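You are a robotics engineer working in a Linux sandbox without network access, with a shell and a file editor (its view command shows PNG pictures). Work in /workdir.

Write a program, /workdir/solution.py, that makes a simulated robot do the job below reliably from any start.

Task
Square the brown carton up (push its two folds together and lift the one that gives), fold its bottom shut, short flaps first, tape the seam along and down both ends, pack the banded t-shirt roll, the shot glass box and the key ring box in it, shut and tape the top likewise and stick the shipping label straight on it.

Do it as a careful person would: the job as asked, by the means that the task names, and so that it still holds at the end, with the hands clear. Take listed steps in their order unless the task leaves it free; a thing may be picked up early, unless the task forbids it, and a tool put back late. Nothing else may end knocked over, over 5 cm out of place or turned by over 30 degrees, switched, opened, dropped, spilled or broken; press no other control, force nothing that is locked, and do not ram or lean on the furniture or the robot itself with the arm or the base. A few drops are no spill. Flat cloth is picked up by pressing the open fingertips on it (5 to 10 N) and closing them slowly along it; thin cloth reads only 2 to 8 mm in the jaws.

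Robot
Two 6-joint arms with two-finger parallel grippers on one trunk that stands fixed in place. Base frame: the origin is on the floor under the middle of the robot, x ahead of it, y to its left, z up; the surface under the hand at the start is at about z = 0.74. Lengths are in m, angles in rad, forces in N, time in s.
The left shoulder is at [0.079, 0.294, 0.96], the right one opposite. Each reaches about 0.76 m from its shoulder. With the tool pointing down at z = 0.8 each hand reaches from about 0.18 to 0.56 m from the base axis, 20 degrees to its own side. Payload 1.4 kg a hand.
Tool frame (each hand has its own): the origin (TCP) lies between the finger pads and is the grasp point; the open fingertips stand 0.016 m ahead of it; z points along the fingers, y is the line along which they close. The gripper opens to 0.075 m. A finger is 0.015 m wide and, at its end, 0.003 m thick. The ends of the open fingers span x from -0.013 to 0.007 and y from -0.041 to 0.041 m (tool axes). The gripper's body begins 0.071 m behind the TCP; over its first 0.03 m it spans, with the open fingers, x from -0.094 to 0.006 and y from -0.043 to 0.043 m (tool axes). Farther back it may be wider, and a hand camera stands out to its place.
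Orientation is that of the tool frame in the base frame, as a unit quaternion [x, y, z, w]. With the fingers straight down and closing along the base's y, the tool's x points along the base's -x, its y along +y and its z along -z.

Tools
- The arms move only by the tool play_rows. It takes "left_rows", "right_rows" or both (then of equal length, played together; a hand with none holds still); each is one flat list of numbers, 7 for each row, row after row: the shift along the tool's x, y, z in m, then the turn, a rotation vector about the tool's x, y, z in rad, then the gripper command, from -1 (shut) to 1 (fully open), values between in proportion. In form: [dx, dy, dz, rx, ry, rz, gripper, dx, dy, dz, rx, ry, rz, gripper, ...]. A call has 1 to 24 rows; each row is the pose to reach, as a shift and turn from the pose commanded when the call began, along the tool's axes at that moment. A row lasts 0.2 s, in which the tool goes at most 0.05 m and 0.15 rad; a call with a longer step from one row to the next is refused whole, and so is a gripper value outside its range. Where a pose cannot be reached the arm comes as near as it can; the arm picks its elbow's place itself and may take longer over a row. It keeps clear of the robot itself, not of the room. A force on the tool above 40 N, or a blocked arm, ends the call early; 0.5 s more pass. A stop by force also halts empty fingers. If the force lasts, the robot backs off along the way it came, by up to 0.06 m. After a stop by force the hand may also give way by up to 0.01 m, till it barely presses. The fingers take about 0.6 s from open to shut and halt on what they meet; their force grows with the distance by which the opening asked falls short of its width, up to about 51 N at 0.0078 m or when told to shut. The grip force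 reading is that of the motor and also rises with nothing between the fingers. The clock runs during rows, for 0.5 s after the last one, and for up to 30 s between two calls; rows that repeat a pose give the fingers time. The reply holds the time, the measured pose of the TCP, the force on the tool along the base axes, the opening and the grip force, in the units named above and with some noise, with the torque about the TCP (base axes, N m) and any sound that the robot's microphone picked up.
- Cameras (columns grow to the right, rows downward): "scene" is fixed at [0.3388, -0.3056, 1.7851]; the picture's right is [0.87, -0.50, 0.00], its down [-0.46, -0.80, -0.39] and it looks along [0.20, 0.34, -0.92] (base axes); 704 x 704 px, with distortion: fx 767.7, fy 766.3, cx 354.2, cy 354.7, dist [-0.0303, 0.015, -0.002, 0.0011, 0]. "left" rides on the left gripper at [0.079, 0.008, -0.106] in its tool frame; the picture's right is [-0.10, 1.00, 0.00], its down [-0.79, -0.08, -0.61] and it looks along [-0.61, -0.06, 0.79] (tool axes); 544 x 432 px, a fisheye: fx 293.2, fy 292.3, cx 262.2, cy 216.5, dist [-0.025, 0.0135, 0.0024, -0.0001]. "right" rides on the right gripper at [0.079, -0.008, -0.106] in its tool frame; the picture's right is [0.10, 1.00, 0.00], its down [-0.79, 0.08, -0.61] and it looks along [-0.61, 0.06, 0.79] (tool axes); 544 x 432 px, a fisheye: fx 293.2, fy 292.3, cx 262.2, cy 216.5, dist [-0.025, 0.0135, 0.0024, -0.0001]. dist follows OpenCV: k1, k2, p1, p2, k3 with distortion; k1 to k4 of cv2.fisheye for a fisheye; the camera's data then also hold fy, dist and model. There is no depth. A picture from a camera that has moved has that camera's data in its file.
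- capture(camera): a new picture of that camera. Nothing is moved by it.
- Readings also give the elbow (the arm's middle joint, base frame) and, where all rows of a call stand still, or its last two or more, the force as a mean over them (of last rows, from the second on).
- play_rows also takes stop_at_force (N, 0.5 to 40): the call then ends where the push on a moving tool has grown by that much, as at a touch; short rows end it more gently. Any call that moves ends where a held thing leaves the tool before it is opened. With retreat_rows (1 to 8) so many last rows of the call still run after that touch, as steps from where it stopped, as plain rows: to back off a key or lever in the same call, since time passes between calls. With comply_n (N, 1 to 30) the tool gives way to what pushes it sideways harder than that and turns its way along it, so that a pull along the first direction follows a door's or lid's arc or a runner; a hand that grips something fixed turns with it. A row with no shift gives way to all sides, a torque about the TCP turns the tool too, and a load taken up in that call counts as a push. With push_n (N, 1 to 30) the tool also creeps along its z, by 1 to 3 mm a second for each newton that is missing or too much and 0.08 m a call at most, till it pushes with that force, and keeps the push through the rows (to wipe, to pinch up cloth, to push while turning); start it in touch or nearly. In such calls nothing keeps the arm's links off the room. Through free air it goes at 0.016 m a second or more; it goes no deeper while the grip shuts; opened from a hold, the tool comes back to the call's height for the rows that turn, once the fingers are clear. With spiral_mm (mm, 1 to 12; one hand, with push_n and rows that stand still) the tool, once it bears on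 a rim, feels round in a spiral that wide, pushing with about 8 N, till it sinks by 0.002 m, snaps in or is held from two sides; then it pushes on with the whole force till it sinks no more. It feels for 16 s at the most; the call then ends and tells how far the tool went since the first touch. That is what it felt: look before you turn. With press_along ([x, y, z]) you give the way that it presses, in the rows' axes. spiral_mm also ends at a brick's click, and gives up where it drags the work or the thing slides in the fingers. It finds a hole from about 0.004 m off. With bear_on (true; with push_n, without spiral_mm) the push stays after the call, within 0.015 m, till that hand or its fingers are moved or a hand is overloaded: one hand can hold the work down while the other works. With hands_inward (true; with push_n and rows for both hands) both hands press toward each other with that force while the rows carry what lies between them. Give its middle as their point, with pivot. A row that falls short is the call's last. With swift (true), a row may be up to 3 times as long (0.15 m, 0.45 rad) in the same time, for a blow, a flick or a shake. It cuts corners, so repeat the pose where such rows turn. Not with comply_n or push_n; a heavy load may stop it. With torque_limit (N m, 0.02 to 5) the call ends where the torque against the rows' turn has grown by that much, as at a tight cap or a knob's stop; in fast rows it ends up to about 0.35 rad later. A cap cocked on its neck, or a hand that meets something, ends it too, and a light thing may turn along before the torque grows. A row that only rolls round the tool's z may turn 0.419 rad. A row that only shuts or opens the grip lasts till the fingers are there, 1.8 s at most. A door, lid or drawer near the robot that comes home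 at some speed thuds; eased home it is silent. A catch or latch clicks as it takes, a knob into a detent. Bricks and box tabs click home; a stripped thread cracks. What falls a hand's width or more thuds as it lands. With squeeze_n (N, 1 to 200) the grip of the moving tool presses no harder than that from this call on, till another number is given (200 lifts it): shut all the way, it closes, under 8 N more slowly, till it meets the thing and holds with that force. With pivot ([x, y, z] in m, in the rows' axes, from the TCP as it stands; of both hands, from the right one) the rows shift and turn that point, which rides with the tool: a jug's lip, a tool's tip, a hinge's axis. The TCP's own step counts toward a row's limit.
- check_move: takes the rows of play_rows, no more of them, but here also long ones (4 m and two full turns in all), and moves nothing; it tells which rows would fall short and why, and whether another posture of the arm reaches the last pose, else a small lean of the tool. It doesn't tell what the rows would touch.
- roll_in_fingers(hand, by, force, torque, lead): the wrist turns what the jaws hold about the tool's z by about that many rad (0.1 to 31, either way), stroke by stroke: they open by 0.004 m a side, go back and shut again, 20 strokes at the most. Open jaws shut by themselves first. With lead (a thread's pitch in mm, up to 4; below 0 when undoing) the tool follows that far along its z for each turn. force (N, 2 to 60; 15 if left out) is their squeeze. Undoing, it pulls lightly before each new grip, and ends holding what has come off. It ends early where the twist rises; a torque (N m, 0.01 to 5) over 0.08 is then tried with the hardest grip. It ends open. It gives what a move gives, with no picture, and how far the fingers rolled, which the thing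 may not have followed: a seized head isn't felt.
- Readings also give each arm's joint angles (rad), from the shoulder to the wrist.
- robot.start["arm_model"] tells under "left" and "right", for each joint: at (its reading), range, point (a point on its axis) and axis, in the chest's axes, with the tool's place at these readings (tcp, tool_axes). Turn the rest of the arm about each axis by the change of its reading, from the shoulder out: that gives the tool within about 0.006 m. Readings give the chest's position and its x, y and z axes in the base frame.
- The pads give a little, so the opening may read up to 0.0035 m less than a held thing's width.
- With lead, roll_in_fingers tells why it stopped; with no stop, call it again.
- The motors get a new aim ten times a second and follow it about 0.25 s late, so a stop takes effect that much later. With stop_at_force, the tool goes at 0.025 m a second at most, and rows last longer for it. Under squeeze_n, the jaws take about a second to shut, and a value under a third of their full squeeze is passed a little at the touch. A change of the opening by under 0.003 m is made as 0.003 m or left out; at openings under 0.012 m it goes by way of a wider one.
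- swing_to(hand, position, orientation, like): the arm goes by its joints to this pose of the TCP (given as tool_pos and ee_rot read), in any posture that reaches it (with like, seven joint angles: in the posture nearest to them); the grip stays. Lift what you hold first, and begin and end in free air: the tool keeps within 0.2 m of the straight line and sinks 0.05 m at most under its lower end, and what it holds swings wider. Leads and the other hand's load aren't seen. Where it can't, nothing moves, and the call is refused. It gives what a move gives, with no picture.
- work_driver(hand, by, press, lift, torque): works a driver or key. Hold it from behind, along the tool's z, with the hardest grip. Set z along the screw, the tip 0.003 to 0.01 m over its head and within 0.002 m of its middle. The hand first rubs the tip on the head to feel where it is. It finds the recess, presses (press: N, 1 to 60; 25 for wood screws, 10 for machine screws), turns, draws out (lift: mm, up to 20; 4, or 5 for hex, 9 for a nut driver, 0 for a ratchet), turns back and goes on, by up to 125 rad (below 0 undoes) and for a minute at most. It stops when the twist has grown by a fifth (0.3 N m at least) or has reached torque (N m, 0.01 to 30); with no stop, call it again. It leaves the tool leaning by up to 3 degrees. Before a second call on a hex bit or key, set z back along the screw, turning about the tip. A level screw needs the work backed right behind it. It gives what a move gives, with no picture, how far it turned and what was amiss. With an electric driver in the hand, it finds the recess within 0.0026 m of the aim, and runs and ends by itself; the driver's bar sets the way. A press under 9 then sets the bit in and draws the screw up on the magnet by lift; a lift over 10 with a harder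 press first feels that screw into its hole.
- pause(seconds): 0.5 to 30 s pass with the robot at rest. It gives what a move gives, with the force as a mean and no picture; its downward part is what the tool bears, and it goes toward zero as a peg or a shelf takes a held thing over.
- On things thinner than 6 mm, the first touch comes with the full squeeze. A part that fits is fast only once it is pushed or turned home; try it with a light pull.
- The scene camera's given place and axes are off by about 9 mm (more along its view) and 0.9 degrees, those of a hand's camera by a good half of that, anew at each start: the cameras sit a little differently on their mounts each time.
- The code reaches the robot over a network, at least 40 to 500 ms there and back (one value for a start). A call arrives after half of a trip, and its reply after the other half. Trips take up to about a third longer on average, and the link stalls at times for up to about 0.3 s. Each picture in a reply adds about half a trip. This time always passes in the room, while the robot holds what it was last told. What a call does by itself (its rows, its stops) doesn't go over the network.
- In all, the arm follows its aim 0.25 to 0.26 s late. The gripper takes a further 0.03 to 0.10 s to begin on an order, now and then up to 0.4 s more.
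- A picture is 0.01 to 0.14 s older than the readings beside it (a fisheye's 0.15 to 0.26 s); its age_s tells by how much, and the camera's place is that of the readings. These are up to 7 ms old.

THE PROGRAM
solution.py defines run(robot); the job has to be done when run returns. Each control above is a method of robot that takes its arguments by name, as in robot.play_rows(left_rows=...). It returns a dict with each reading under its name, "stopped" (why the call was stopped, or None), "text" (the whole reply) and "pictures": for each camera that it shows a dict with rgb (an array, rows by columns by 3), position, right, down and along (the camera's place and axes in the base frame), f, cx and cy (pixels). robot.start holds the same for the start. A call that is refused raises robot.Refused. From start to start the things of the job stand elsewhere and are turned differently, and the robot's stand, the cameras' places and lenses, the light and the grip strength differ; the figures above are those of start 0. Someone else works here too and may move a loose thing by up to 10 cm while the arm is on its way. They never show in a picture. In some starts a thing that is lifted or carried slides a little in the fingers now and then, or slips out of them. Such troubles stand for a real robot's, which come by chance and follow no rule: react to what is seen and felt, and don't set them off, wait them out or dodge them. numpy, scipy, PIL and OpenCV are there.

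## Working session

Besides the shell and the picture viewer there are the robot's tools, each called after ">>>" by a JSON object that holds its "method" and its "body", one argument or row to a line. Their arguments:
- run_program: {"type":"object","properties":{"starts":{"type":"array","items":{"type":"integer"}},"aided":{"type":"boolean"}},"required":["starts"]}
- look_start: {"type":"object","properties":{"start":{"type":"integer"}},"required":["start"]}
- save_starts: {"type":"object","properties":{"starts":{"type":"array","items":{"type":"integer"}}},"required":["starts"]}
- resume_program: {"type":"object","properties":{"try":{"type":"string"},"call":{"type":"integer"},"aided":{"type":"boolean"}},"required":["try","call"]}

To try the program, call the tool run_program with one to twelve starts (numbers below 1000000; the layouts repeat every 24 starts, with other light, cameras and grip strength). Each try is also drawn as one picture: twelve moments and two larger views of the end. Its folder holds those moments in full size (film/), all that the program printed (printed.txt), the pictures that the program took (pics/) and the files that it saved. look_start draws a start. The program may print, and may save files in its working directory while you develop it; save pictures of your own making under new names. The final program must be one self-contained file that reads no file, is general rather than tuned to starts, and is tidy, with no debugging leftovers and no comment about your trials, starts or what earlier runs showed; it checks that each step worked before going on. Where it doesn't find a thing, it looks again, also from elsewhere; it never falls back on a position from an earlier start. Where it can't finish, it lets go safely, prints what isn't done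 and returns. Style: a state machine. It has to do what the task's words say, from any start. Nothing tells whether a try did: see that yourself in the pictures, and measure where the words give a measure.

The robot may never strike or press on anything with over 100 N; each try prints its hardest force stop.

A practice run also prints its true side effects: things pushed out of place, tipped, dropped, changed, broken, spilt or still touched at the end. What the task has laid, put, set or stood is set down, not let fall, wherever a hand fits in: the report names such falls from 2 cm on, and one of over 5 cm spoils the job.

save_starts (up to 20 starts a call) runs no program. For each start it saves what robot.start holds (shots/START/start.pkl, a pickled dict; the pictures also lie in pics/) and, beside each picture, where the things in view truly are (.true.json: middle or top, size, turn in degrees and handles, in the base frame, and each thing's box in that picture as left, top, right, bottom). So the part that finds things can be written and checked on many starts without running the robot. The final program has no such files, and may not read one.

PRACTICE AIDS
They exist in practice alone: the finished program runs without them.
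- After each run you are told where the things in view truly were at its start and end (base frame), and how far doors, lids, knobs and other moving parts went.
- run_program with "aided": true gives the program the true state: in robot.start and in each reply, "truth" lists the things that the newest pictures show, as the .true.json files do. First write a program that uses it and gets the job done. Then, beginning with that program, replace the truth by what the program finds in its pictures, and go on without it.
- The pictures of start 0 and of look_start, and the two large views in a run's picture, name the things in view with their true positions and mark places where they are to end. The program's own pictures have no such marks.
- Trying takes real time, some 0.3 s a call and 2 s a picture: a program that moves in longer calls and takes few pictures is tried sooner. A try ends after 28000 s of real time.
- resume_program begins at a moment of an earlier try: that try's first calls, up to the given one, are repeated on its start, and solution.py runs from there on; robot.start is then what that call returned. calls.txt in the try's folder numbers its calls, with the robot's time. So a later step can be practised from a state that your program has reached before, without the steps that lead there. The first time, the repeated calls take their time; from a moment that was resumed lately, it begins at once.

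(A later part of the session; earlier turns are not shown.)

```bash
cd /workdir; cat src/3_things.py src/4_camera.py src/5_eyes.py src/6_calibration.py
```

```text
# ------------------------------------------------------------------------------------------------------------ things

HALF_LONG, HALF_WIDE, HALF_HIGH, FLAP, BOARD = 0.1067, 0.0767, 0.053, 0.074, 0.0035
SHORT_FLAPS, LONG_FLAPS = (0, 2), (1, 3)
FLAT_SHEAR = 88.0


@dataclass(frozen=True)
class Carton:
    """The carton. Its frame has x along the seam and z out of the end that is being worked on.

    The sides are numbered from +x round by +y. `flaps` and `under` tell how far the flaps at this end and at the other
    are folded in; `shear` is how far the walls are from square."""
    frame: np.ndarray
    shear: float = 0.0
    flaps: tuple = (0.0, 0.0, 0.0, 0.0)
    under: tuple = (0.0, 0.0, 0.0, 0.0)

    @property
    def standing(self):
        return self.frame[2, 2] > 0.7

    def hinge(self, k):
        """The frame of a flap's crease: x along it, y inward, z up the wall."""
        across = np.array([sin(self.shear), cos(self.shear), 0.0])
        sign = 1 if k < 2 else -1
        if k in LONG_FLAPS:
            return self.frame @ pose(sign * HALF_WIDE * across + 0.051 * UP, axes_zy(UP, -sign * Y))
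        return self.frame @ pose(sign * HALF_LONG * X + 0.047 * UP, axes_zx(UP, sign * across))

    def flap(self, k, angle=None):
        return self.hinge(k) @ pose(axes=rot(X, -(self.flaps[k] if angle is None else angle)))

    def folded(self, k, angle):
        return replace(self, flaps=tuple(float(angle) if i == k else a for i, a in enumerate(self.flaps)))

    def at(self, frame):
        return replace(self, frame=frame)

    def reversed(self):
        """The same carton, with the other end as the one that is being worked on."""
        order = (0, 3, 2, 1)
        return Carton(self.frame @ pose(axes=rot(X, 180)), -self.shear, tuple(self.under[k] for k in order),
                      tuple(self.flaps[k] for k in order))

    def boxes(self, skip=None):
        """Its shape as obstacles, which may leave one flap out."""
        half = np.array([HALF_LONG + HALF_WIDE * abs(sin(self.shear)), HALF_WIDE * cos(self.shear)]) + 0.003
        shapes = [box(self.frame, [*-half, -HALF_HIGH - FLAP * cos(min(self.under))], [*half, HALF_HIGH])]
        for k in range(4):
            n = 0.105 if k in LONG_FLAPS else 0.074
            if k != skip:
                shapes.append(box(self.flap(k), [-n, -0.002, 0], [n, 0.002, FLAP]))
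        return shapes


def lying(x, y, yaw, shear):
    """The carton on a long wall, with the end that is being worked on to the left of the seam's direction."""
    axes = rot(UP, yaw) @ np.column_stack([X, -UP, Y])
    return Carton(pose([x, y, TABLE + BOARD / 2 + max(HALF_WIDE * cos(shear), 0.004)], axes), shear)


Good = namedtuple("Good", "size hand grip_height squeeze side lean")
GOODS = {"t-shirt roll": Good((0.15, 0.054, 0.04), "left", 0.026, 15, 0.036, 20),
         "shot glass box": Good((0.088, 0.045, 0.045), "right", 0.032, 15, 0.028, 10),
         "key ring box": Good((0.09, 0.05, 0.026), "right", 0.024, 15, 0.028, 6)}
GUN, LABEL = "tape gun", "label"

# The gun's frame is in the middle of its handle, with x toward the head and z up while it lies on its side.
GUN_HEIGHT, GUN_WEIGHT, HANDLE_WIDTH, ROLLER_RADIUS = TABLE + 0.029, 3.8, 0.022, 0.0125
ROLLER, GUN_MIDDLE = np.array([0.234, -0.033, 0.0]), np.array([0.115, 0.01, 0.0])
GUN_BALLS = np.array([[-0.045, 0, 0, 0.02], [-0.015, 0, 0, 0.02], [0.015, 0, 0, 0.02], [0.05, 0, 0, 0.02], [0.127, 0.027, 0, 0.058],
                      [0.1, -0.01, -0.018, 0.014], [0.19, -0.015, 0, 0.026], [0.234, -0.033, 0.014, 0.0135],
                      [0.234, -0.033, -0.014, 0.0135]])

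# The label's frame is in its middle, with x away from the end that overhangs the feeder.
LABEL_HEIGHT, LABEL_LENGTH, LABEL_WIDTH = TABLE + 0.075, 0.114, 0.076


def thing_boxes(name, T):
    """The shape of a loose thing, or of the label with its feeder, at a pose."""
    if name == GUN:
        return [box(T, [-0.06, -0.012, -0.029], [0.06, 0.012, 0.016]), box(T, [0.06, -0.03, -0.029], [0.185, 0.082, 0.029]),
                box(T, [0.18, -0.047, -0.029], [0.248, 0.02, 0.029])]
    if name == LABEL:
        return [box(T, [-0.033, -0.06, -0.075], [0.085, 0.06, 0]), box(T, [-0.057, -0.038, -0.002], [0, 0.038, 0])]
    length, width, height = GOODS[name].size
    return [box(T, [-length / 2, -width / 2, 0], [length / 2, width / 2, height])]


# ----------------------------------------------------------------------------------------------------------- cameras

def tones(rgb):
    """Lightness, redness and yellowness, on scales on which the light's strength and colour only add a constant."""
    mix = np.array([[1 / 3, 1 / 3, 1 / 3], [2, -2, 0], [1, 1, -2]], np.float32)
    return np.log(np.asarray(rgb, np.float32) + 10) @ mix.T


class View:
    """A picture with its camera's lens, its pose as given and as corrected, and the balls (centres, radii) in its way."""

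    def __init__(self, picture, blockers=None):
        self.rgb = np.ascontiguousarray(picture["rgb"]).astype(np.uint8)
        U, _, Vt = np.linalg.svd(np.column_stack([picture["right"], picture["down"], picture["along"]]).astype(float))
        self.given = self.pose = pose(picture["position"], U @ Vt)
        self.focal = np.array([picture["f"], picture.get("fy", picture["f"])], float)
        self.centre = np.array([picture["cx"], picture["cy"]], float)
        self.lens = np.array([*picture.get("dist", []), 0, 0, 0, 0, 0], float)[:5]
        self.fisheye = picture.get("model") == "fisheye"
        self.blockers = blockers
        self.tones = cv2.GaussianBlur(tones(self.rgb), (0, 0), 1.0 if self.fisheye else 0.7)

    @property
    def eye(self):
        return self.pose[:3, 3]

    def project(self, points):
        p, k = (np.asarray(points, float) - self.eye) @ self.pose[:3, :3], self.lens
        if self.fisheye:
            r = np.maximum(np.hypot(p[..., 0], p[..., 1]), 1e-9)
            angle = np.minimum(np.arctan2(r, p[..., 2]), 1.6)
            a2 = angle * angle
            bent = p[..., :2] * (angle * (1 + a2 * (k[0] + a2 * (k[1] + a2 * (k[2] + a2 * k[3])))) / r)[..., None]
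        else:
            x, y = (np.clip(p[..., i] / np.maximum(p[..., 2], 1e-3), -1.5, 1.5) for i in (0, 1))
            r2 = x * x + y * y
            radial = 1 + r2 * (k[0] + r2 * (k[1] + r2 * k[4]))
            bent = np.stack([x * radial + 2 * k[2] * x * y + k[3] * (r2 + 2 * x * x),
                             y * radial + k[2] * (r2 + 2 * y * y) + 2 * k[3] * x * y], -1)
        return bent * self.focal + self.centre

    def sample(self, image, points):
        """The values of a picture-sized image where the points show."""
        pixels = self.project(points).astype(np.float32)
        flat = np.resize(pixels.reshape(-1, 2), (-(-pixels.size // 2048), 1024, 2))
        values = cv2.remap(image, flat, None, cv2.INTER_LINEAR, borderMode=cv2.BORDER_REPLICATE)
        return values.reshape(-1, *image.shape[2:])[:pixels.size // 2].reshape(pixels.shape[:-1] + image.shape[2:])

    def outside(self, points, border=3):
        pixels = self.project(points)
        return ((pixels < border) | (pixels > np.array(self.rgb.shape[1::-1]) - 1 - border)).any(-1)

    def hidden(self, points, balls):
        """Which points lie behind one of the balls."""
        rays = np.asarray(points) - self.eye
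        lengths = np.linalg.norm(rays, axis=-1, keepdims=True)
        centres = balls[0] - self.eye
        along = np.clip(rays @ centres.T / lengths, 0, lengths)
        return ((centres ** 2).sum(-1) - 2 * along * (rays @ centres.T) / lengths + along ** 2 < balls[1] ** 2).any(-1)

    def shows(self, points):
        return ~self.outside(points) & ~self.hidden(points, self.blockers)

    def behind(self, points, shape, margin=0.0):
        """Which points lie in or behind a box."""
        T, half = shape
        start = apply(inv(T), self.eye)
        step = apply(inv(T), points) - start + 1e-12
        a, b = (-half - margin - start) / step, (half + margin - start) / step
        enter, leave = np.minimum(a, b).max(-1), np.maximum(a, b).min(-1)
        return (enter < leave) & (enter < 1) & (leave > 0)


# ------------------------------------------------------------------------------------------------------------ seeing

def polish(score, start, steps, halvings=4):
    """Climbs from a start to the nearest peak of a score that takes many rows of parameters at once."""
    best, steps = np.array(start, float), np.array(steps, float)
    stencil = grid(*[(0, -1, 1)] * len(best))
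    for _ in range(60):
        tries = best + stencil * steps
        scores = score(tries)
        k = int(np.argmax(scores))
        best = tries[k]
        if k == 0:
            steps, halvings = steps / 2, halvings - 1
            if halvings < 0:
                break
    return best, float(scores[k])


def placed(points, spots):
    """Points of a thing's own frame for each row (x, y, yaw) of spots."""
    x, y, yaw = (spots[:, i, None] for i in range(3))
    a, b, z = points.T
    return np.stack([x + a * cos(yaw) - b * sin(yaw), y + a * sin(yaw) + b * cos(yaw), z + 0 * x], -1)


class Look:
    """How a thing looks from above: points of its top, in its own frame but at their true heights, and their tones."""

    def __init__(self, points, colours, cell=0.004):
        self.points, self.tones, self.cell = points, colours, cell

    @classmethod
    def painted(cls, spacing, *patches):
        """Patches painted one over the other, each (colour, height, x0, x1, y0, y1) or (colour, height, x, y, radius),
        in mm. A colour of None leaves the patch out."""
        points = grid(*[np.arange(-260 + spacing / 2, 260, spacing)] * 2, [0])
        colours, (x, y, _) = np.full((len(points), 3), np.nan), points.T
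        for colour, height, *shape in patches:
            if len(shape) == 3:
                inside = np.hypot(x - shape[0], y - shape[1]) <= shape[2]
            else:
                inside = (shape[0] <= x) & (x <= shape[1]) & (shape[2] <= y) & (y <= shape[3])
            colours[inside], points[inside, 2] = colour or np.nan, height
        used = ~np.isnan(colours[:, 0])
        return cls(points[used] / 1000 + TABLE * UP, tones(colours[used]), max(0.004, 0.002 * spacing))

    def likeness(self, view, points, shown=slice(None)):
        """How well the picture matches at each set of places for the points: 1 if fully, 0 if not at all."""
        seen, wanted = view.sample(view.tones, points[..., shown, :]), self.tones[shown]
        seen, wanted = seen - seen.mean(-2, keepdims=True), wanted - wanted.mean(0)
        return 2 * (seen * wanted).sum((-1, -2)) / ((seen ** 2).sum((-1, -2)) + (wanted ** 2).sum())

    def candidates(self, view, low, high, count=5):
        """The spots between two corners where the thing is most likely to lie."""
        n = int(np.linalg.norm(self.points[:, :2], axis=1).max() / self.cell) + 1
        xs, ys = (np.arange(a - n * self.cell, b + n * self.cell, self.cell / 2) for a, b in zip(low, high))
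        plan = view.sample(view.tones, grid(xs, ys, [np.median(self.points[:, 2])])).reshape(len(xs), len(ys), 3)
        plan = cv2.resize(plan, None, fx=0.5, fy=0.5, interpolation=cv2.INTER_AREA)
        yaws, scores = np.arange(0, 360, 10), []
        for yaw in yaws:
            cells = tuple(np.round(placed(self.points, np.array([[0, 0, yaw]]))[0, :, :2] / self.cell).astype(int).T + n)
            mask, pattern = np.zeros((2 * n + 1,) * 2, np.float32), np.zeros((2 * n + 1,) * 2 + (3,), np.float32)
            np.add.at(mask, cells, 1 / len(self.points))
            np.add.at(pattern, cells, (self.tones - self.tones.mean(0)) / len(self.points))
            means = [cv2.matchTemplate(image, mask, cv2.TM_CCORR) for image in (*cv2.split(plan), (plan ** 2).sum(-1))]
            spread = means[3] - sum(mean ** 2 for mean in means[:3])
            scores.append(2 * cv2.matchTemplate(plan, pattern, cv2.TM_CCORR) / (spread + self.tones.var(0).sum()))
        scores, spots = np.array(scores), []
        for _ in range(count):
            k, i, j = np.unravel_index(np.argmax(scores), scores.shape)
            spots.append((low[0] + i * self.cell, low[1] + j * self.cell, yaws[k]))
            scores[np.abs(wrapped(yaws - yaws[k])) < 60, max(i - 5, 0):i + 6, max(j - 5, 0):j + 6] = -1
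        return np.array(spots)

    def find(self, view, low=(0.18, -0.55), high=(0.78, 0.62)):
        """The spot (x, y, yaw) that matches best, and its likeness."""
        found = [(None, -1.0)]
        for spot in self.candidates(view, low, high):
            shown = view.shows(placed(self.points, spot[None])[0])
            if shown.mean() > 0.75:
                found.append(polish(lambda spots: self.likeness(view, placed(self.points, spots), shown), spot, (0.003, 0.003, 4)))
        return max(found, key=lambda match: match[1])


GREY, WHITE, DARK, RED, AMBER, BROWN = (140, 140, 140), (190, 190, 190), (42, 43, 47), (160, 52, 48), (150, 95, 42), (150, 116, 80)
LOOKS = {
    "t-shirt roll": Look.painted(2.5, (GREY, 20, -88, 88, -39, 39), (None, 0, -81, 81, -32, 32), (DARK, 36, -73, 73, -22, 22),
                         ((190, 150, 105), 38, -25, 25, -22, 22), ((215, 210, 210), 40, -16, 16, -11, 11), ((220, 125, 70), 40, 0, 0, 9)),
    "shot glass box": Look.painted(1.5, (WHITE, 45, -43, 43, -21, 21), ((145, 175, 187), 45, -37, -1, 5, 14), ((115, 155, 180), 45, -37, -1, -5, 5),
                           ((110, 125, 165), 45, -37, -1, -15, -5), ((130, 130, 133), 45, 9, 37, 1, 9), ((130, 130, 133), 45, 7, 39, -9, -1)),
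    "key ring box": Look.painted(1.5, ((200, 165, 190), 26, -44, 44, -24, 24), ((195, 90, 145), 26, -17, 0, 16), ((205, 175, 75), 26, -17, 0, 6),
                         ((135, 112, 132), 26, 15, 38, 1, 11), ((135, 112, 132), 26, 13, 40, -11, -1)),
    GUN: Look.painted(3, (GREY, 25, -75, 55, -33, 33), (None, 0, -68, 60, -22, 22), (RED, 44, -58, 58, -10, 10), (AMBER, 53, 127, 27, 52),
              (RED, 55, 127, 27, 37), (DARK, 56, 234, -33, 10)),
    LABEL: Look.painted(2, (DARK, 75, -30, 80, -56, 56), (WHITE, 75, -57, 57, -38, 38), ((115, 115, 115), 75, -45, -21, -26, 26),
                ((155, 155, 155), 75, 10, 50, -15, 33))}
FLAT_LOOK = Look.painted(4, (GREY, 5, -205, 205, -147, 147), (BROWN, 8, -182, 182, -125, 125), ((70, 55, 40), 10, 28, 32, -122, -52),
                 ((70, 55, 40), 10, 28, 32, 52, 122))


def find_thing(view, name, was=None):
    """The pose of a loose thing, within a hand's length of where it was if that is given."""
    spot, likeness = LOOKS[name].find(view, *([] if was is None else [was[:2, 3] - 0.14, was[:2, 3] + 0.14]))
    if likeness < 0.55:
        return None
    x, y, yaw = spot
    if name in GOODS and was is not None:
        yaw = yaw_of(was) + wrapped(yaw - yaw_of(was), 180)
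    return level(x, y, {GUN: GUN_HEIGHT, LABEL: LABEL_HEIGHT}.get(name, TABLE), yaw)


def rim(corners, spacing):
    """Points along an open line of corners in a plane, and the normals to their left."""
    points, normals = [], []
    for a, b in zip(corners, corners[1:]):
        n = max(1, round(np.linalg.norm(b - a) / spacing))
        points += [a + (i + 0.5) / n * (b - a) for i in range(n)]
        normals += [unit([a[1] - b[1], b[0] - a[0]])] * n
    return np.array(points), np.array(normals)


FINGER_OUTLINE = np.array([(-52, -43), (-38, -33), (-5.5, 0), (5.5, 0), (5.5, -45)]) / 1000


def find_fingertip(view, bare, tool):
    """The pixel where the shut fingertips show, against the picture without them."""
    change = view.tones - bare.tones
    change = np.minimum(np.linalg.norm(change - np.median(change, (0, 1)), axis=-1), 1.2)
    plane = tool @ pose(FINGERTIP, np.column_stack([X, UP, -Y]))
    points, normals = rim(FINGER_OUTLINE, 0.002)
    weights = 1 + 2 * (points[:, 1] > -0.012)

    def contrast(spots):
        outer, inner = (view.sample(change, apply(plane, placed(np.pad(points + d * normals, ((0, 0), (0, 1))), spots))) for d in (0.002, -0.002))
        return (inner - outer) @ weights / weights.sum()

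    spots = grid(*[np.arange(-0.046, 0.047, 0.002)] * 2, (-4, 0, 4))
    (x, z, _), score = polish(contrast, spots[np.argmax(contrast(spots))], (0.001, 0.001, 2), 3)
    return view.project(apply(plane, [x, z, 0])) if score > 0.25 else None


def clutter_map(views, boxes):
    """For each cell of the table, the distance to the nearest cell that no view shows bare or under one of the boxes."""
    cells = grid(*[corner + MAP_CELL * np.arange(n) for corner, n in zip(MAP_CORNER, MAP_SHAPE)], [TABLE])
    bare, known = np.zeros(len(cells), bool), np.zeros(len(cells), bool)
    for view in views:
        light = cv2.GaussianBlur(np.log(view.rgb.astype(np.float32).mean(-1) + 8), (0, 0), 1.0)
        slope = np.hypot(cv2.Sobel(light, -1, 1, 0), cv2.Sobel(light, -1, 0, 1)) / 8
        shown, brightness = view.shows(cells), view.sample(light, cells)
        smooth = shown & (view.sample(cv2.dilate(slope, np.ones((3, 3))), cells) < 0.09)
        bare |= smooth & (brightness > np.percentile(brightness[smooth], 70) - 0.85)
        known |= np.any([view.behind(cells, shape, 0.014) for shape in boxes], 0) & ~view.outside(cells)
    free = (bare | known).reshape(MAP_SHAPE).astype(np.uint8)
    _, islands, sizes, _ = cv2.connectedComponentsWithStats(1 - free)
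    free[sizes[islands, cv2.CC_STAT_AREA] < 12] = 1
    return cv2.distanceTransform(free, cv2.DIST_L2, 5) * MAP_CELL


# ------------------------------------------------------------------------------------------------------- calibration

# Patches that are easy to know again, as (x, y, height, half length, half width) in mm in the thing's frame.
LANDMARKS = {"t-shirt roll": [(0, 0, 39, 32, 15)], "shot glass box": [(0, 0, 45, 42, 20)], "key ring box": [(0, 0, 26, 43, 22)],
             GUN: [(127, 27, 55, 44, 44)], LABEL: [(-22, 0, 75, 30, 46), (38, 0, 75, 30, 46)],
             "flat": [(x, y, z, 28, 28) for x, z in ((180, 4), (30, 12), (-180, 8)) for y in (-115, 115)]}


def landmarks(view, places):
    """The patches that a view shows on the things, each as its middle and its look about that middle."""
    marks = []
    for name, T in places.items():
        for x, y, z, half_length, half_width in np.array(LANDMARKS[name]) / 1000:
            middle = np.array([*apply(T, [x, y, 0])[:2], TABLE + z])
            points = middle + grid(np.arange(-half_length, half_length, 0.003), np.arange(-half_width, half_width, 0.003), [0]) @ T[:3, :3].T
            if view.shows(points).all():
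                marks.append((middle, Look(points - middle * [1, 1, 0], view.sample(view.tones, points))))
    return marks


def track(view, middle, look, span):
    """The pixel where a landmark shows, up to `span` from where it should."""
    def likeness(spots):
        return look.likeness(view, placed(look.points, spots))

    spots = grid(*[c + np.arange(-span, span + 0.001, 0.004) for c in middle[:2]], [0])
    if view.outside(middle, 10) or (view.eye - middle) @ UP < 0.4 * np.linalg.norm(view.eye - middle):
        return None
    spot, score = polish(likeness, spots[np.argmax(likeness(spots))], (0.002, 0.002, 3), 3)
    if score > 0.6 and view.shows(placed(look.points, spot[None])).mean() > 0.95:
        return view.project([*spot[:2], middle[2]])
    return None


class Calibration:
    """How the cameras sit on their mounts and how far the arms are from their readings. Each of its numbers counts in
    units of the error that is to be expected."""

    SCENE = np.array([0.005, 0.005, 0.01, 0.009, 0.009, 0.009])
    MOUNT = np.array([0.003, 0.003, 0.003, 0.005, 0.005, 0.005])
    JOINTS = np.radians([0.4, 0.4, 0.4, 3.5, 0.7, 3.5])
    BASE = 0.003

    def __init__(self, numbers=np.zeros(36)):
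        def nudge(change):
            return pose(change[:3], Rotation.from_rotvec(change[3:]).as_matrix())

        self.numbers, self.scene, self.mounts, self.links = numbers, nudge(self.SCENE * numbers[:6]), {}, {}
        for side, own in ((1.0, numbers[6:21]), (-1.0, numbers[21:])):
            # However the joints are off, the tool is about where it is read while it points down ahead of its shoulder.
            home, offsets = pose([0.35, 0.3 * side, 0.85], DOWN), self.JOINTS * own[6:12]
            shift = home[:3, 3] - Links(side, offsets).true_pose(home)[:3, 3] + self.BASE * own[12:]
            self.mounts[side], self.links[side] = nudge(self.MOUNT * own[:6]), Links(side, offsets, shift)

    def correct(self, view, side=None, read=None):
        """Sets a view's pose; for a hand's camera it takes the arm's side and the tool's pose as read."""
        if side is None:
            view.pose = view.given @ self.scene
        else:
            view.pose = self.links[side].true_pose(read) @ inv(read) @ view.given @ self.mounts[side]
        return view

    def place(self, scene, seen):
        """Where a point of known height lies that the scene camera, taken as given, puts at `seen`."""
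        camera = scene.given @ self.scene
        ray = camera[:3, :3] @ apply(inv(scene.given), seen)
        return camera[:3, 3] + ray * (seen[2] - camera[2, 3]) / ray[2]

    def misses(self, scene, sightings):
        """By how much the sightings of fingertips (in the scene) and of landmarks (in the hands' cameras) are missed."""
        misses = []
        for side, read, view, marks, pixels in sightings:
            if marks is None:
                points = apply(self.links[side].true_pose(read), [FINGERTIP])
                self.correct(view)
            else:
                points = np.array([self.place(scene, mark) for mark in marks])
                self.correct(view, side, read)
            misses.append((view.project(points) - pixels) / view.focal * np.linalg.norm(points - view.eye, axis=1, keepdims=True))
        return np.vstack(misses)

    def fitted(self, scene, sightings, noise):
        def residuals(numbers):
            off = Calibration(numbers).misses(scene, sightings) / noise
            square = (off ** 2).sum(1, keepdims=True) + 1e-9
            return np.concatenate([(off * np.sqrt(6 * np.log1p(square / 6) / square)).ravel(), numbers])

        return Calibration(least_squares(residuals, self.numbers, max_nfev=30).x)


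def calibrated(scene, places, fingertips, hand_views):
    """Fits the calibration to the fingertips' sightings and to the landmarks, which it looks for ever closer."""
    marks, fit = landmarks(scene, places), Calibration()
    for span, noise in ((0.06, 0.005), (0.016, 0.002)):
        sightings = list(fingertips)
        for side, read, view in hand_views:
            found = [(middle, track(fit.correct(view, side, read), fit.place(scene, middle), look, span)) for middle, look in marks]
            found = [pair for pair in found if pair[1] is not None]
            if found:
                sightings.append((side, read, view, *zip(*found)))
        fit = fit.fitted(scene, sightings, noise)
    return fit, sightings
```

```bash
cd /workdir; sed -n 1,400p tmp/6_job_old.py
```

```text
# ---------------------------------------------------------------------------------------------------- poses for steps

DOWN = axes_zx(-UP, -X)
FLAT_SPOT, LATCH_SPOT, TAPE_SPOT = (0.41, 0.04, 90), (0.38, 0.02, 65), (0.41, 0.0, 22)
WORK_AREA = [box(pose(), [0.1, -0.19, 0.7], [0.62, 0.22, 0.9]), box(pose(), [0.33, -0.32, 0.7], [0.52, -0.1, 0.9])]
SPADE_JAWS, HOLD_JAWS = 0.05, 0.07
TAPE_GRIP = pose([0.045, 0, -0.004], axes_zx(-UP, X))

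# The carton's way while it is turned over: the place and yaw of the axis, the turn about it and the left hand's slope.
ROLL_WAY = np.array([(0.40, -0.03, 0.94, 20, 0, 10), (0.38, -0.03, 0.99, 16, 45, 3), (0.37, -0.01, 1.02, 12, 90, 3),
                     (0.39, 0.02, 0.98, 4, 135, -14), (0.37, 0.04, 0.91, 5, 180, -20), (0.36, 0.04, 0.835, 5, 180, -33)])


def aside_pose(hand, azimuth, out=0.24):
    """A hand drawn in near its shoulder, swung outward by the azimuth."""
    axes = rot(UP, SIDE[hand] * azimuth)
    return pose(arm_base(hand) + axes @ [out, 0, 0.04], axes @ axes_zx([0.3, 0, -1], -X))


def top_grip(height, lean=0, flip=0, tilt=0):
    """The grip on a good from above, across its width, in the good's frame."""
    return pose([0, 0, height], rot(UP, flip) @ rot(X, tilt) @ rot(Y, lean) @ DOWN)


def carry_grip(lean):
    """The grip on the gun's handle that reaches it wherever it lies, in the gun's frame."""
    return pose([0.03, 0, -0.004], axes_zx([sin(lean), 0, -cos(lean)], -X))


def crease_frame(carton):
    """The frame on the table under the crease that the right wall turns about: x to the far end, y to the left fold."""
    crease = apply(carton.frame, [-HALF_LONG + HALF_WIDE * sin(carton.shear), 0, 0])
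    return level(crease[0], crease[1], TABLE, yaw_of(carton.frame) - 90)


def pin_pose(C, x, z):
    """The shut left fingers at the near edge of the lowest flap."""
    return C @ tip([x, 0.125, z], axes_zx([0.42, 0, -1], Y))


def spade_pose(C, angle, radius):
    """The right hand's lower finger under the right wall, when that has risen by the angle."""
    place = [-0.003, -radius * cos(angle) - 0.002 * sin(angle), 0.001 + radius * sin(angle)]
    axes = axes_zx([0, 1.4, -1], -X)
    return C @ tip(place, axes, FINGERTIP - np.sign(axes[2, 1]) * SPADE_JAWS / 2 * Y)


def pinch_pose(flap, along, lean, flip, depth=0.062, askew=0):
    """The pinch on a flap's free edge."""
    return flap @ pose([along, 0, depth], rot(X, askew) @ axes_zy([sin(lean), 0, -cos(lean)], flip * Y))


def on_flap(carton, k, angle, along, radius=0.058, off=0.004):
    """The place just outside a flap that is folded in by the angle."""
    return apply(carton.flap(k, angle), [along, -off, radius])


def flap_push(carton, k, angle, force):
    """A push that folds a flap, kept steep so that it does not shove the carton away."""
    return force * (0.6 * cos(angle) * carton.hinge(k)[:3, 1] - UP)


def hold_pose(S, place, across, pitch):
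    """The open right fingers astride the seam, in the frame S of the carton's top."""
    axes = axes_zx([cos(across) * cos(pitch), sin(across) * cos(pitch), -sin(pitch)], -heading(across))
    return S @ tip(place, axes, FINGERTIP + 0.007 * X)


def gun_pose(S, s, z, slope, y=0.0):
    """The gun with its roller at (s, y, z) in the frame S of the carton's top and its handle raised by the slope toward +x."""
    x_axis, y_axis = -X * cos(slope) - UP * sin(slope), -X * sin(slope) + UP * cos(slope)
    return S @ tip([s, y, z], np.column_stack([x_axis, y_axis, np.cross(x_axis, y_axis)]), ROLLER)


def nip_pose(L, place, pitch, flip, jaws=0.0):
    """The tip of the lower finger at a place in a label's frame, with the jaws one above the other."""
    return L @ tip(place, axes_zy([cos(pitch), 0, -sin(pitch)], flip * UP), FINGERTIP - flip * jaws / 2 * Y)


def carried(name, grip):
    """The load of a thing that is held by the given grip."""
    if name == GUN:
        back = inv(grip)
        balls = np.column_stack([apply(back, GUN_BALLS[:, :3]), GUN_BALLS[:, 3]])
        return Load(balls, GUN_WEIGHT, apply(back, GUN_MIDDLE), apply(back, ROLLER))
    length, width, height = GOODS[name].size
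    centres = apply(inv(grip), grid([(width - length) / 2, 0, (length - width) / 2], [0], [height / 2]))
    return Load(np.column_stack([centres, [0.03] * 3]), 1.0, centres[1])


# --------------------------------------------------------------------------------------------------------------- job

class Job:
    """The state machine. Each state looks at how things stand, does one step, checks it and names the next state."""

    TRIES = 4
    STEPS = ("square the carton up", "fold and tape the bottom", "pack the goods", "fold and tape the top",
             "put the tape gun back", "stick the label on")

    def __init__(self, robot):
        self.rig = Rig(robot)
        self.eyes = Eyes(self.rig)
        self.state, self.steps_done, self.setbacks = "calibrate", 0, Counter()
        self.carton, self.places, self.clutter = None, {}, np.zeros(MAP_SHAPE)
        self.gun_home = self.gun_stand = None
        self.to_park, self.to_pack = list(GOODS), list(GOODS)
        self.holding = {}

    def run(self):
        while self.state:
            try:
                self.step()
            except Trouble as trouble:
                key = (self.state, self.steps_done, len(self.to_park), len(self.to_pack))
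                self.setbacks[key] += 1
                print(f"{self.state}: {trouble}")
                self.let_go()
                if self.setbacks[key] >= self.TRIES:
                    print("Not done: " + "; ".join(self.STEPS[self.steps_done:]))
                    return

    def step(self):
        self.state = getattr(self, self.state)()

    # ---- looking

    def room(self, skip=(), flap=None):
        boxes = [b for name, T in self.places.items() if name not in skip for b in thing_boxes(name, T)]
        return Room(boxes + (self.carton.boxes(flap) if self.carton and "carton" not in skip else []), self.clutter)

    def travel(self, hand, goal, width=None, margin=0.02):
        self.rig.travel(hand, goal, self.room(), width, margin)

    def rest(self, hand, azimuth=0):
        if not near(self.rig.goal[hand], aside_pose(hand, azimuth), 0.01, 5):
            self.travel(hand, aside_pose(hand, azimuth), margin=0.015)

    def clear_view(self, points, hands, allowed=0.03):
        """Swings those of the hands aside that hide the points from the scene camera."""
        for hand in hands:
            now = self.eyes.hidden(points, self.rig.arm(hand)).mean()
            if now > allowed:
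                def hiding(azimuth):
                    arm = arm_balls(hand, solve(hand, aside_pose(hand, azimuth))[0], self.rig.tool(hand))
                    return max(self.eyes.hidden(points, arm).mean(), allowed) + 0.0002 * abs(azimuth)
                self.rest(hand, min((0, 20, 40, 60, -15), key=hiding))

    def peer(self, hand, target):
        """A picture of a place from a hand's camera."""
        way = np.degrees(np.arctan2(*(target - arm_base(hand))[1::-1]))

        def eye(turn, pitch, distance):
            along = heading(way + turn) * cos(pitch) - UP * sin(pitch)
            axes = axes_zx(along, -heading(way + turn) - UP) @ rot(Y, 18)
            return [tip(target - distance * along, axes, np.array([0.079, 0, -0.106]))]

        options = itertools.product((0, -25, 25), (40, 55, 70, 85, 100), (0.25, 0.3, 0.35))
        best = choose(hand, eye, options, replace(self.room(), other_arm=self.rig.arm(OTHER[hand])), hand_balls(WIDE_OPEN),
                      lambda turn, pitch, distance: 0.002 * (abs(turn) + abs(pitch - 80)))
        self.travel(hand, eye(*best)[0], WIDE_OPEN)
        return self.eyes.wrist(hand)

    def search(self, what, finder, points, hands=HANDS):
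        """Looks from above, then with the arms swung right out, then with the hands' cameras, till the finder has an answer."""
        def views():
            self.clear_view(points, hands)
            yield self.eyes.scene()
            for hand in hands:
                self.rest(hand, 60)
            yield self.eyes.scene()
            middle = points.mean(0)
            for hand in sorted(hands, key=lambda h: -SIDE[h] * middle[1]):
                for shift in ((0, 0), (0.12, 0), (-0.08, 0), (0, 0.13), (0, -0.13)):
                    try:
                        yield self.peer(hand, middle + [*shift, 0])
                    except Trouble:
                        continue
                self.rest(hand, 20)

        for view in views():
            found = finder(view)
            if found is not None:
                return found
        raise Trouble(f"the {what} is not to be seen")

    def find(self, name, hands=HANDS):
        """Finds a loose thing afresh, near where it was last seen."""
        was = self.places[name]
        points = np.vstack([box_points(b, 3) for b in thing_boxes(name, was)])
        self.places[name] = self.search(name, lambda view: find_thing(view, name, was), points, hands)
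        return self.places[name]

    def find_carton(self, hands=HANDS):
        guess = self.carton
        points = np.vstack([box_points(b, 3) for b in guess.boxes()])
        self.carton = self.search("carton", lambda view: find_carton(view, guess), points, hands)
        return self.carton

    # ---- handling

    def pick_up(self, name, hand, grip_for, width, squeeze=200, hands=HANDS):
        """Takes a thing from the table by the grip that `grip_for` gives for its pose, and returns that grip."""
        rig = self.rig
        for _ in range(3):
            place = self.places[name]
            grip = grip_for(place)
            self.travel(hand, backed(place @ grip, 0.065), WIDE_OPEN)
            seen = find_thing(self.eyes.wrist(hand), name, place)
            if seen is not None and near(seen, place, 0.025, 15):
                break
            if near(self.find(name, hands), place, 0.008, 5):
                self.travel(hand, backed(place @ grip, 0.065), WIDE_OPEN)
                break
        else:
            raise Trouble(f"the {name} does not stay in its place")
        rig.move(hand, place @ grip, step=0.02)
        if abs(rig.grip(hand, 0, squeeze) - width) > 0.006:
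            raise Trouble(f"the {name} is not in the jaws")
        del self.places[name]
        self.holding[hand], rig.load[hand] = (name, grip, place), carried(name, grip)
        rig.move(hand, raised(place @ grip, 0.07), step=0.02)
        if rig.opening(hand) < width - 0.008:
            raise Trouble(f"the {name} has slipped out")
        return grip

    def set_down(self, hand, place):
        rig = self.rig
        name, grip, _ = self.holding[hand]
        self.travel(hand, raised(place @ grip, 0.06))
        rig.move(hand, raised(place @ grip, 0.003), step=0.015)
        rig.load[hand] = Load()
        rig.move(hand, raised(place @ grip, -0.002), hold=1)
        rig.grip(hand, min(WIDE_OPEN, rig.opening(hand) + 0.03))
        del self.holding[hand]
        self.places[name] = place
        rig.move(hand, backed(place @ grip, 0.065))

    def let_go(self):
        """After a setback: sets down what the hands hold and draws them clear."""
        rig = self.rig
        for hand in HANDS:
            try:
                if hand in self.holding and rig.opening(hand) > 0.01:
                    rig.move(hand, raised(rig.at(hand), 0.03), ORIGIN, step=0.015)
                    self.set_down(hand, self.holding[hand][2])
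                    continue
                if hand in self.holding:
                    name, _, place = self.holding.pop(hand)
                    self.places[name] = place
                rig.load[hand] = Load()
                rig.move(hand, rig.at(hand), ORIGIN)
                rig.grip(hand, max(rig.opening(hand), 0.02))
                ways = [raised(backed(rig.at(hand), back), up) for back, up in ((0.045, 0.015), (0.02, 0.035), (0, 0.04), (0.04, 0))]
                ways = [T for T in ways if reach(hand, T) > 0.03]
                if ways:
                    rig.move(hand, ways[0], step=0.015)
            except Trouble as trouble:
                print(f"letting go: {trouble}")

    def free_spot(self, name, spots, liked, usable, reserved):
        """The spot (x, y, yaw) for a thing that is clear, in view, near the liked one and usable."""
        shapes = thing_boxes(name, pose())
        if name in GOODS:
            shapes.append(box(pose(), [-0.02, -0.05, 0], [0.03, 0.05, 0.03]))
        outline = np.vstack([box_points(b, 4) for b in shapes])
        poses = np.array([level(x, y, liked[2, 3], yaw) for x, y, yaw in spots])
        points = outline @ np.swapaxes(poses[:, :3, :3], 1, 2) + poses[:, None, :3, 3]
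        room = Room(self.room((name, "carton", *self.to_park[1:] * (name == GUN))).boxes + reserved, self.clutter)
        clear = room.distances(points).min((1, 2))
        cost = 12 * np.maximum(0.025 - clear, 0) + 0.3 * self.eyes.outside(points).mean(1)
        cost += np.linalg.norm(spots[:, :2] - liked[:2, 3], axis=1) + 0.001 * np.abs(spots[:, 2] - yaw_of(liked))
        for k in np.argsort(cost)[:400]:
            if clear[k] > 0.003 and usable(poses[k]):
                return poses[k]
        raise Trouble(f"there is no room for the {name}")

    # ---- states

    def calibrate(self):
        """Finds out how the scene camera really sits, from where it sees the fingertips."""
        for hand in HANDS:
            self.rest(hand, 55)
        bare = self.eyes.scene()
        sightings = []
        for poses in self.eyes.showing_poses(bare):
            for hand, T in poses.items():
                self.travel(hand, T, 0.0, 0.015)
            sightings += self.eyes.sight_fingers(bare, poses)
        self.eyes.calibrate(sightings)
        return "survey"

    def survey(self):
        table = grid(np.linspace(0.22, 0.72, 11), np.linspace(-0.42, 0.52, 19), [TABLE + 0.02])
        self.clear_view(table, HANDS, 0.0)
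        view = self.eyes.scene()
        regions = {"left": table[table[:, 1] > 0.05], "right": table[table[:, 1] < 0.0]}
        carton = find_flat(view) or self.search("carton", find_flat, table[np.abs(table[:, 1] - 0.05) < 0.2])
        places = {}
        for name in (*GOODS, GUN, LABEL):
            places[name] = find_thing(view, name)
            if places[name] is None:
                side = "left" if name == GUN or (name in GOODS and GOODS[name].hand == "left") else "right"
                places[name] = self.search(name, lambda other: find_thing(other, name), regions[side])
        self.carton, self.places = carton, places
        self.clutter = clutter_map([view], self.room().boxes)
        self.gun_home = places[GUN]

        def usable(T):
            return min(reach("left", [T @ TAPE_GRIP, raised(T @ TAPE_GRIP, 0.07), T @ carry_grip(35), backed(T @ carry_grip(35), 0.065)])) > 0.12

        spots = grid(np.arange(0.34, 0.56, 0.02), np.arange(0.23, 0.37, 0.02), np.arange(50, 101, 10))
        self.gun_stand = self.free_spot(GUN, spots, level(0.42, 0.25, GUN_HEIGHT, 70), usable, [box(pose(), [0, -0.2, 0.7], [0.6, 0.165, 0.9])])
        return "park"

    def park(self):
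        """Moves the goods out of the area that the carton needs."""
        if not self.to_park:
            return "place_flat"
        name = self.to_park[0]
        good, rig = GOODS[name], self.rig
        hand, s = good.hand, SIDE[good.hand]
        self.find(name)

        def grip_for(place):
            options = itertools.product(range(-60, 61, 10), (0, 180), (0, -10, 10))
            best = choose(hand, lambda *o: [place @ top_grip(good.grip_height, *o), backed(place @ top_grip(good.grip_height, *o), 0.065)],
                          options, self.room((name,)), hand_balls(WIDE_OPEN), lambda lean, flip, tilt: 0.004 * abs(lean) + 0.012 * abs(tilt))
            return top_grip(good.grip_height, *best)

        grip = self.pick_up(name, hand, grip_for, good.size[1], good.squeeze)

        def usable(T):
            packing = [reach(hand, raised(T @ top_grip(good.grip_height, 10, flip), 0.06)) for flip in (0, 180)]
            return min(reach(hand, [T @ grip, raised(T @ grip, 0.06), backed(T @ grip, 0.065)])) > 0.1 and max(packing) > 0.15

        spots = grid(np.arange(0.24, 0.62, 0.02), s * np.arange(0.22, 0.6, 0.02), np.arange(-180, 180, 15))
        liked = level(0.26, s * 0.34, TABLE, 0 if grip[0, 0] < 0 else 180)
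        spots[:, 2] = yaw_of(liked) + wrapped(spots[:, 2] - yaw_of(liked))
        self.set_down(hand, self.free_spot(name, spots, liked, usable, WORK_AREA + thing_boxes(GUN, self.gun_stand)))
        self.to_park.pop(0)
        return "park"

    def flat_spot(self):
        """The flat carton's place for opening it, shifted a little if the hands would come too near to something."""
        room = self.room(("carton",))

        def cost(dx, dy):
            flat = lying(FLAT_SPOT[0] + dx, FLAT_SPOT[1] + dy, FLAT_SPOT[2], FLAT_SHEAR)
            C = crease_frame(flat)
            clear = min(room.clearances("right", solve("right", spade_pose(C, 0, 0.175))[0], hand_balls(SPADE_JAWS))[1 + len(STAND):].min(),
                        room.distances(box_points(flat.boxes()[0], 8)).min())
            return np.hypot(2 * dx, dy) + 4 * max(0.02 - clear, 0)

        dx, dy = min(itertools.product((-0.01, 0, 0.01), np.arange(-0.04, 0.041, 0.01)), key=lambda shift: cost(*shift))
        return lying(FLAT_SPOT[0] + dx, FLAT_SPOT[1] + dy, FLAT_SPOT[2], FLAT_SHEAR)

    def place_flat(self):
        """Slides the flat carton under two fingertips till its bottom end faces the robot."""
        rig, goal = self.rig, self.flat_spot()
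        for _ in range(8):
            carton = self.find_carton()
            if carton.shear < 70 or near(carton.frame, goal.frame, 0.016, 6):
                return "square_up"
            yaw = yaw_of(carton.frame)
            turn = wrapped(FLAT_SPOT[2] - yaw)
            stroke = turn / np.ceil(max(abs(turn), 1) / 50)
            start, end = level(*carton.frame[:2, 3], TABLE, yaw), level(*goal.frame[:2, 3], TABLE, yaw + stroke)
            room, outline = self.room(("carton",)), grid(np.linspace(-0.18, 0.18, 9), np.linspace(-0.125, 0.125, 7), [0.005])

            def way_by(dx, dy, late):
                middle = level(*(start[:2, 3] + end[:2, 3]) / 2 + [dx, dy], TABLE, yaw + late * stroke)
                last = end if stroke == turn else moved(end, [dx, dy, 0])
                return [blend(A, B, t) for A, B in ((start, middle), (middle, last)) for t in (0.34, 0.67, 1)]

            def cost(option):
                points = np.array([apply(T, outline) for T in way_by(*option)])
                clear = np.minimum(room.distances(points).min((1, 2)), points[..., 0].min(1) - 0.165)
                return np.hypot(*option[:2]) + 0.02 * abs(option[2] - 0.5) + 5 * np.maximum(0.012 - clear, 0).sum()

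            way = way_by(*min(itertools.product((0, -0.02, 0.02, 0.04), np.arange(-0.06, 0.061, 0.02), (0.5, 0.1, 0.9)), key=cost))
            fingers = {}
            for hand in HANDS:
                spot = rot(UP, 90 - yaw - stroke / 2) @ [SIDE[hand] * 0.105, 0, 0]

                def finger(lean, spot=spot, hand=hand):
                    axes = axes_zx([np.tan(np.radians(lean)), -0.25 * SIDE[hand], -1], -X)
                    return [tip(apply(T, spot), axes) for T in (start, *way)]

                fingers[hand] = finger(*choose(hand, finger, [(lean,) for lean in range(-10, 41, 5)], room, hand_balls(0), lambda lean: 0.004 * abs(lean)))
            for hand in HANDS:
                self.travel(hand, raised(fingers[hand][0], 0.045), 0.0)
            rig.go({h: raised(fingers[h][0], 0.006) for h in HANDS}, step=0.012, hold=1, push={h: -5 * UP for h in HANDS})
            height = {h: rig.at(h)[2, 3] - fingers[h][0][2, 3] for h in HANDS}
            pulls = {h: [2 * unit(B[:3, 3] - A[:3, 3] + 1e-6) - 5 * UP for A, B in zip(fingers[h], fingers[h][1:])] for h in HANDS}
            rig.go({h: [raised(T, height[h]) for T in fingers[h][1:]] for h in HANDS}, step=0.012, hold=1, push=pulls)
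            rig.go({h: [rig.at(h), raised(rig.at(h), 0.045)] for h in HANDS}, step=0.02, push={h: ORIGIN for h in HANDS})
            self.carton = lying(*way[-1][:2, 3], yaw_of(way[-1]), FLAT_SHEAR)
        raise Trouble("the flat carton does not follow the fingers")

    def square_up(self):
```

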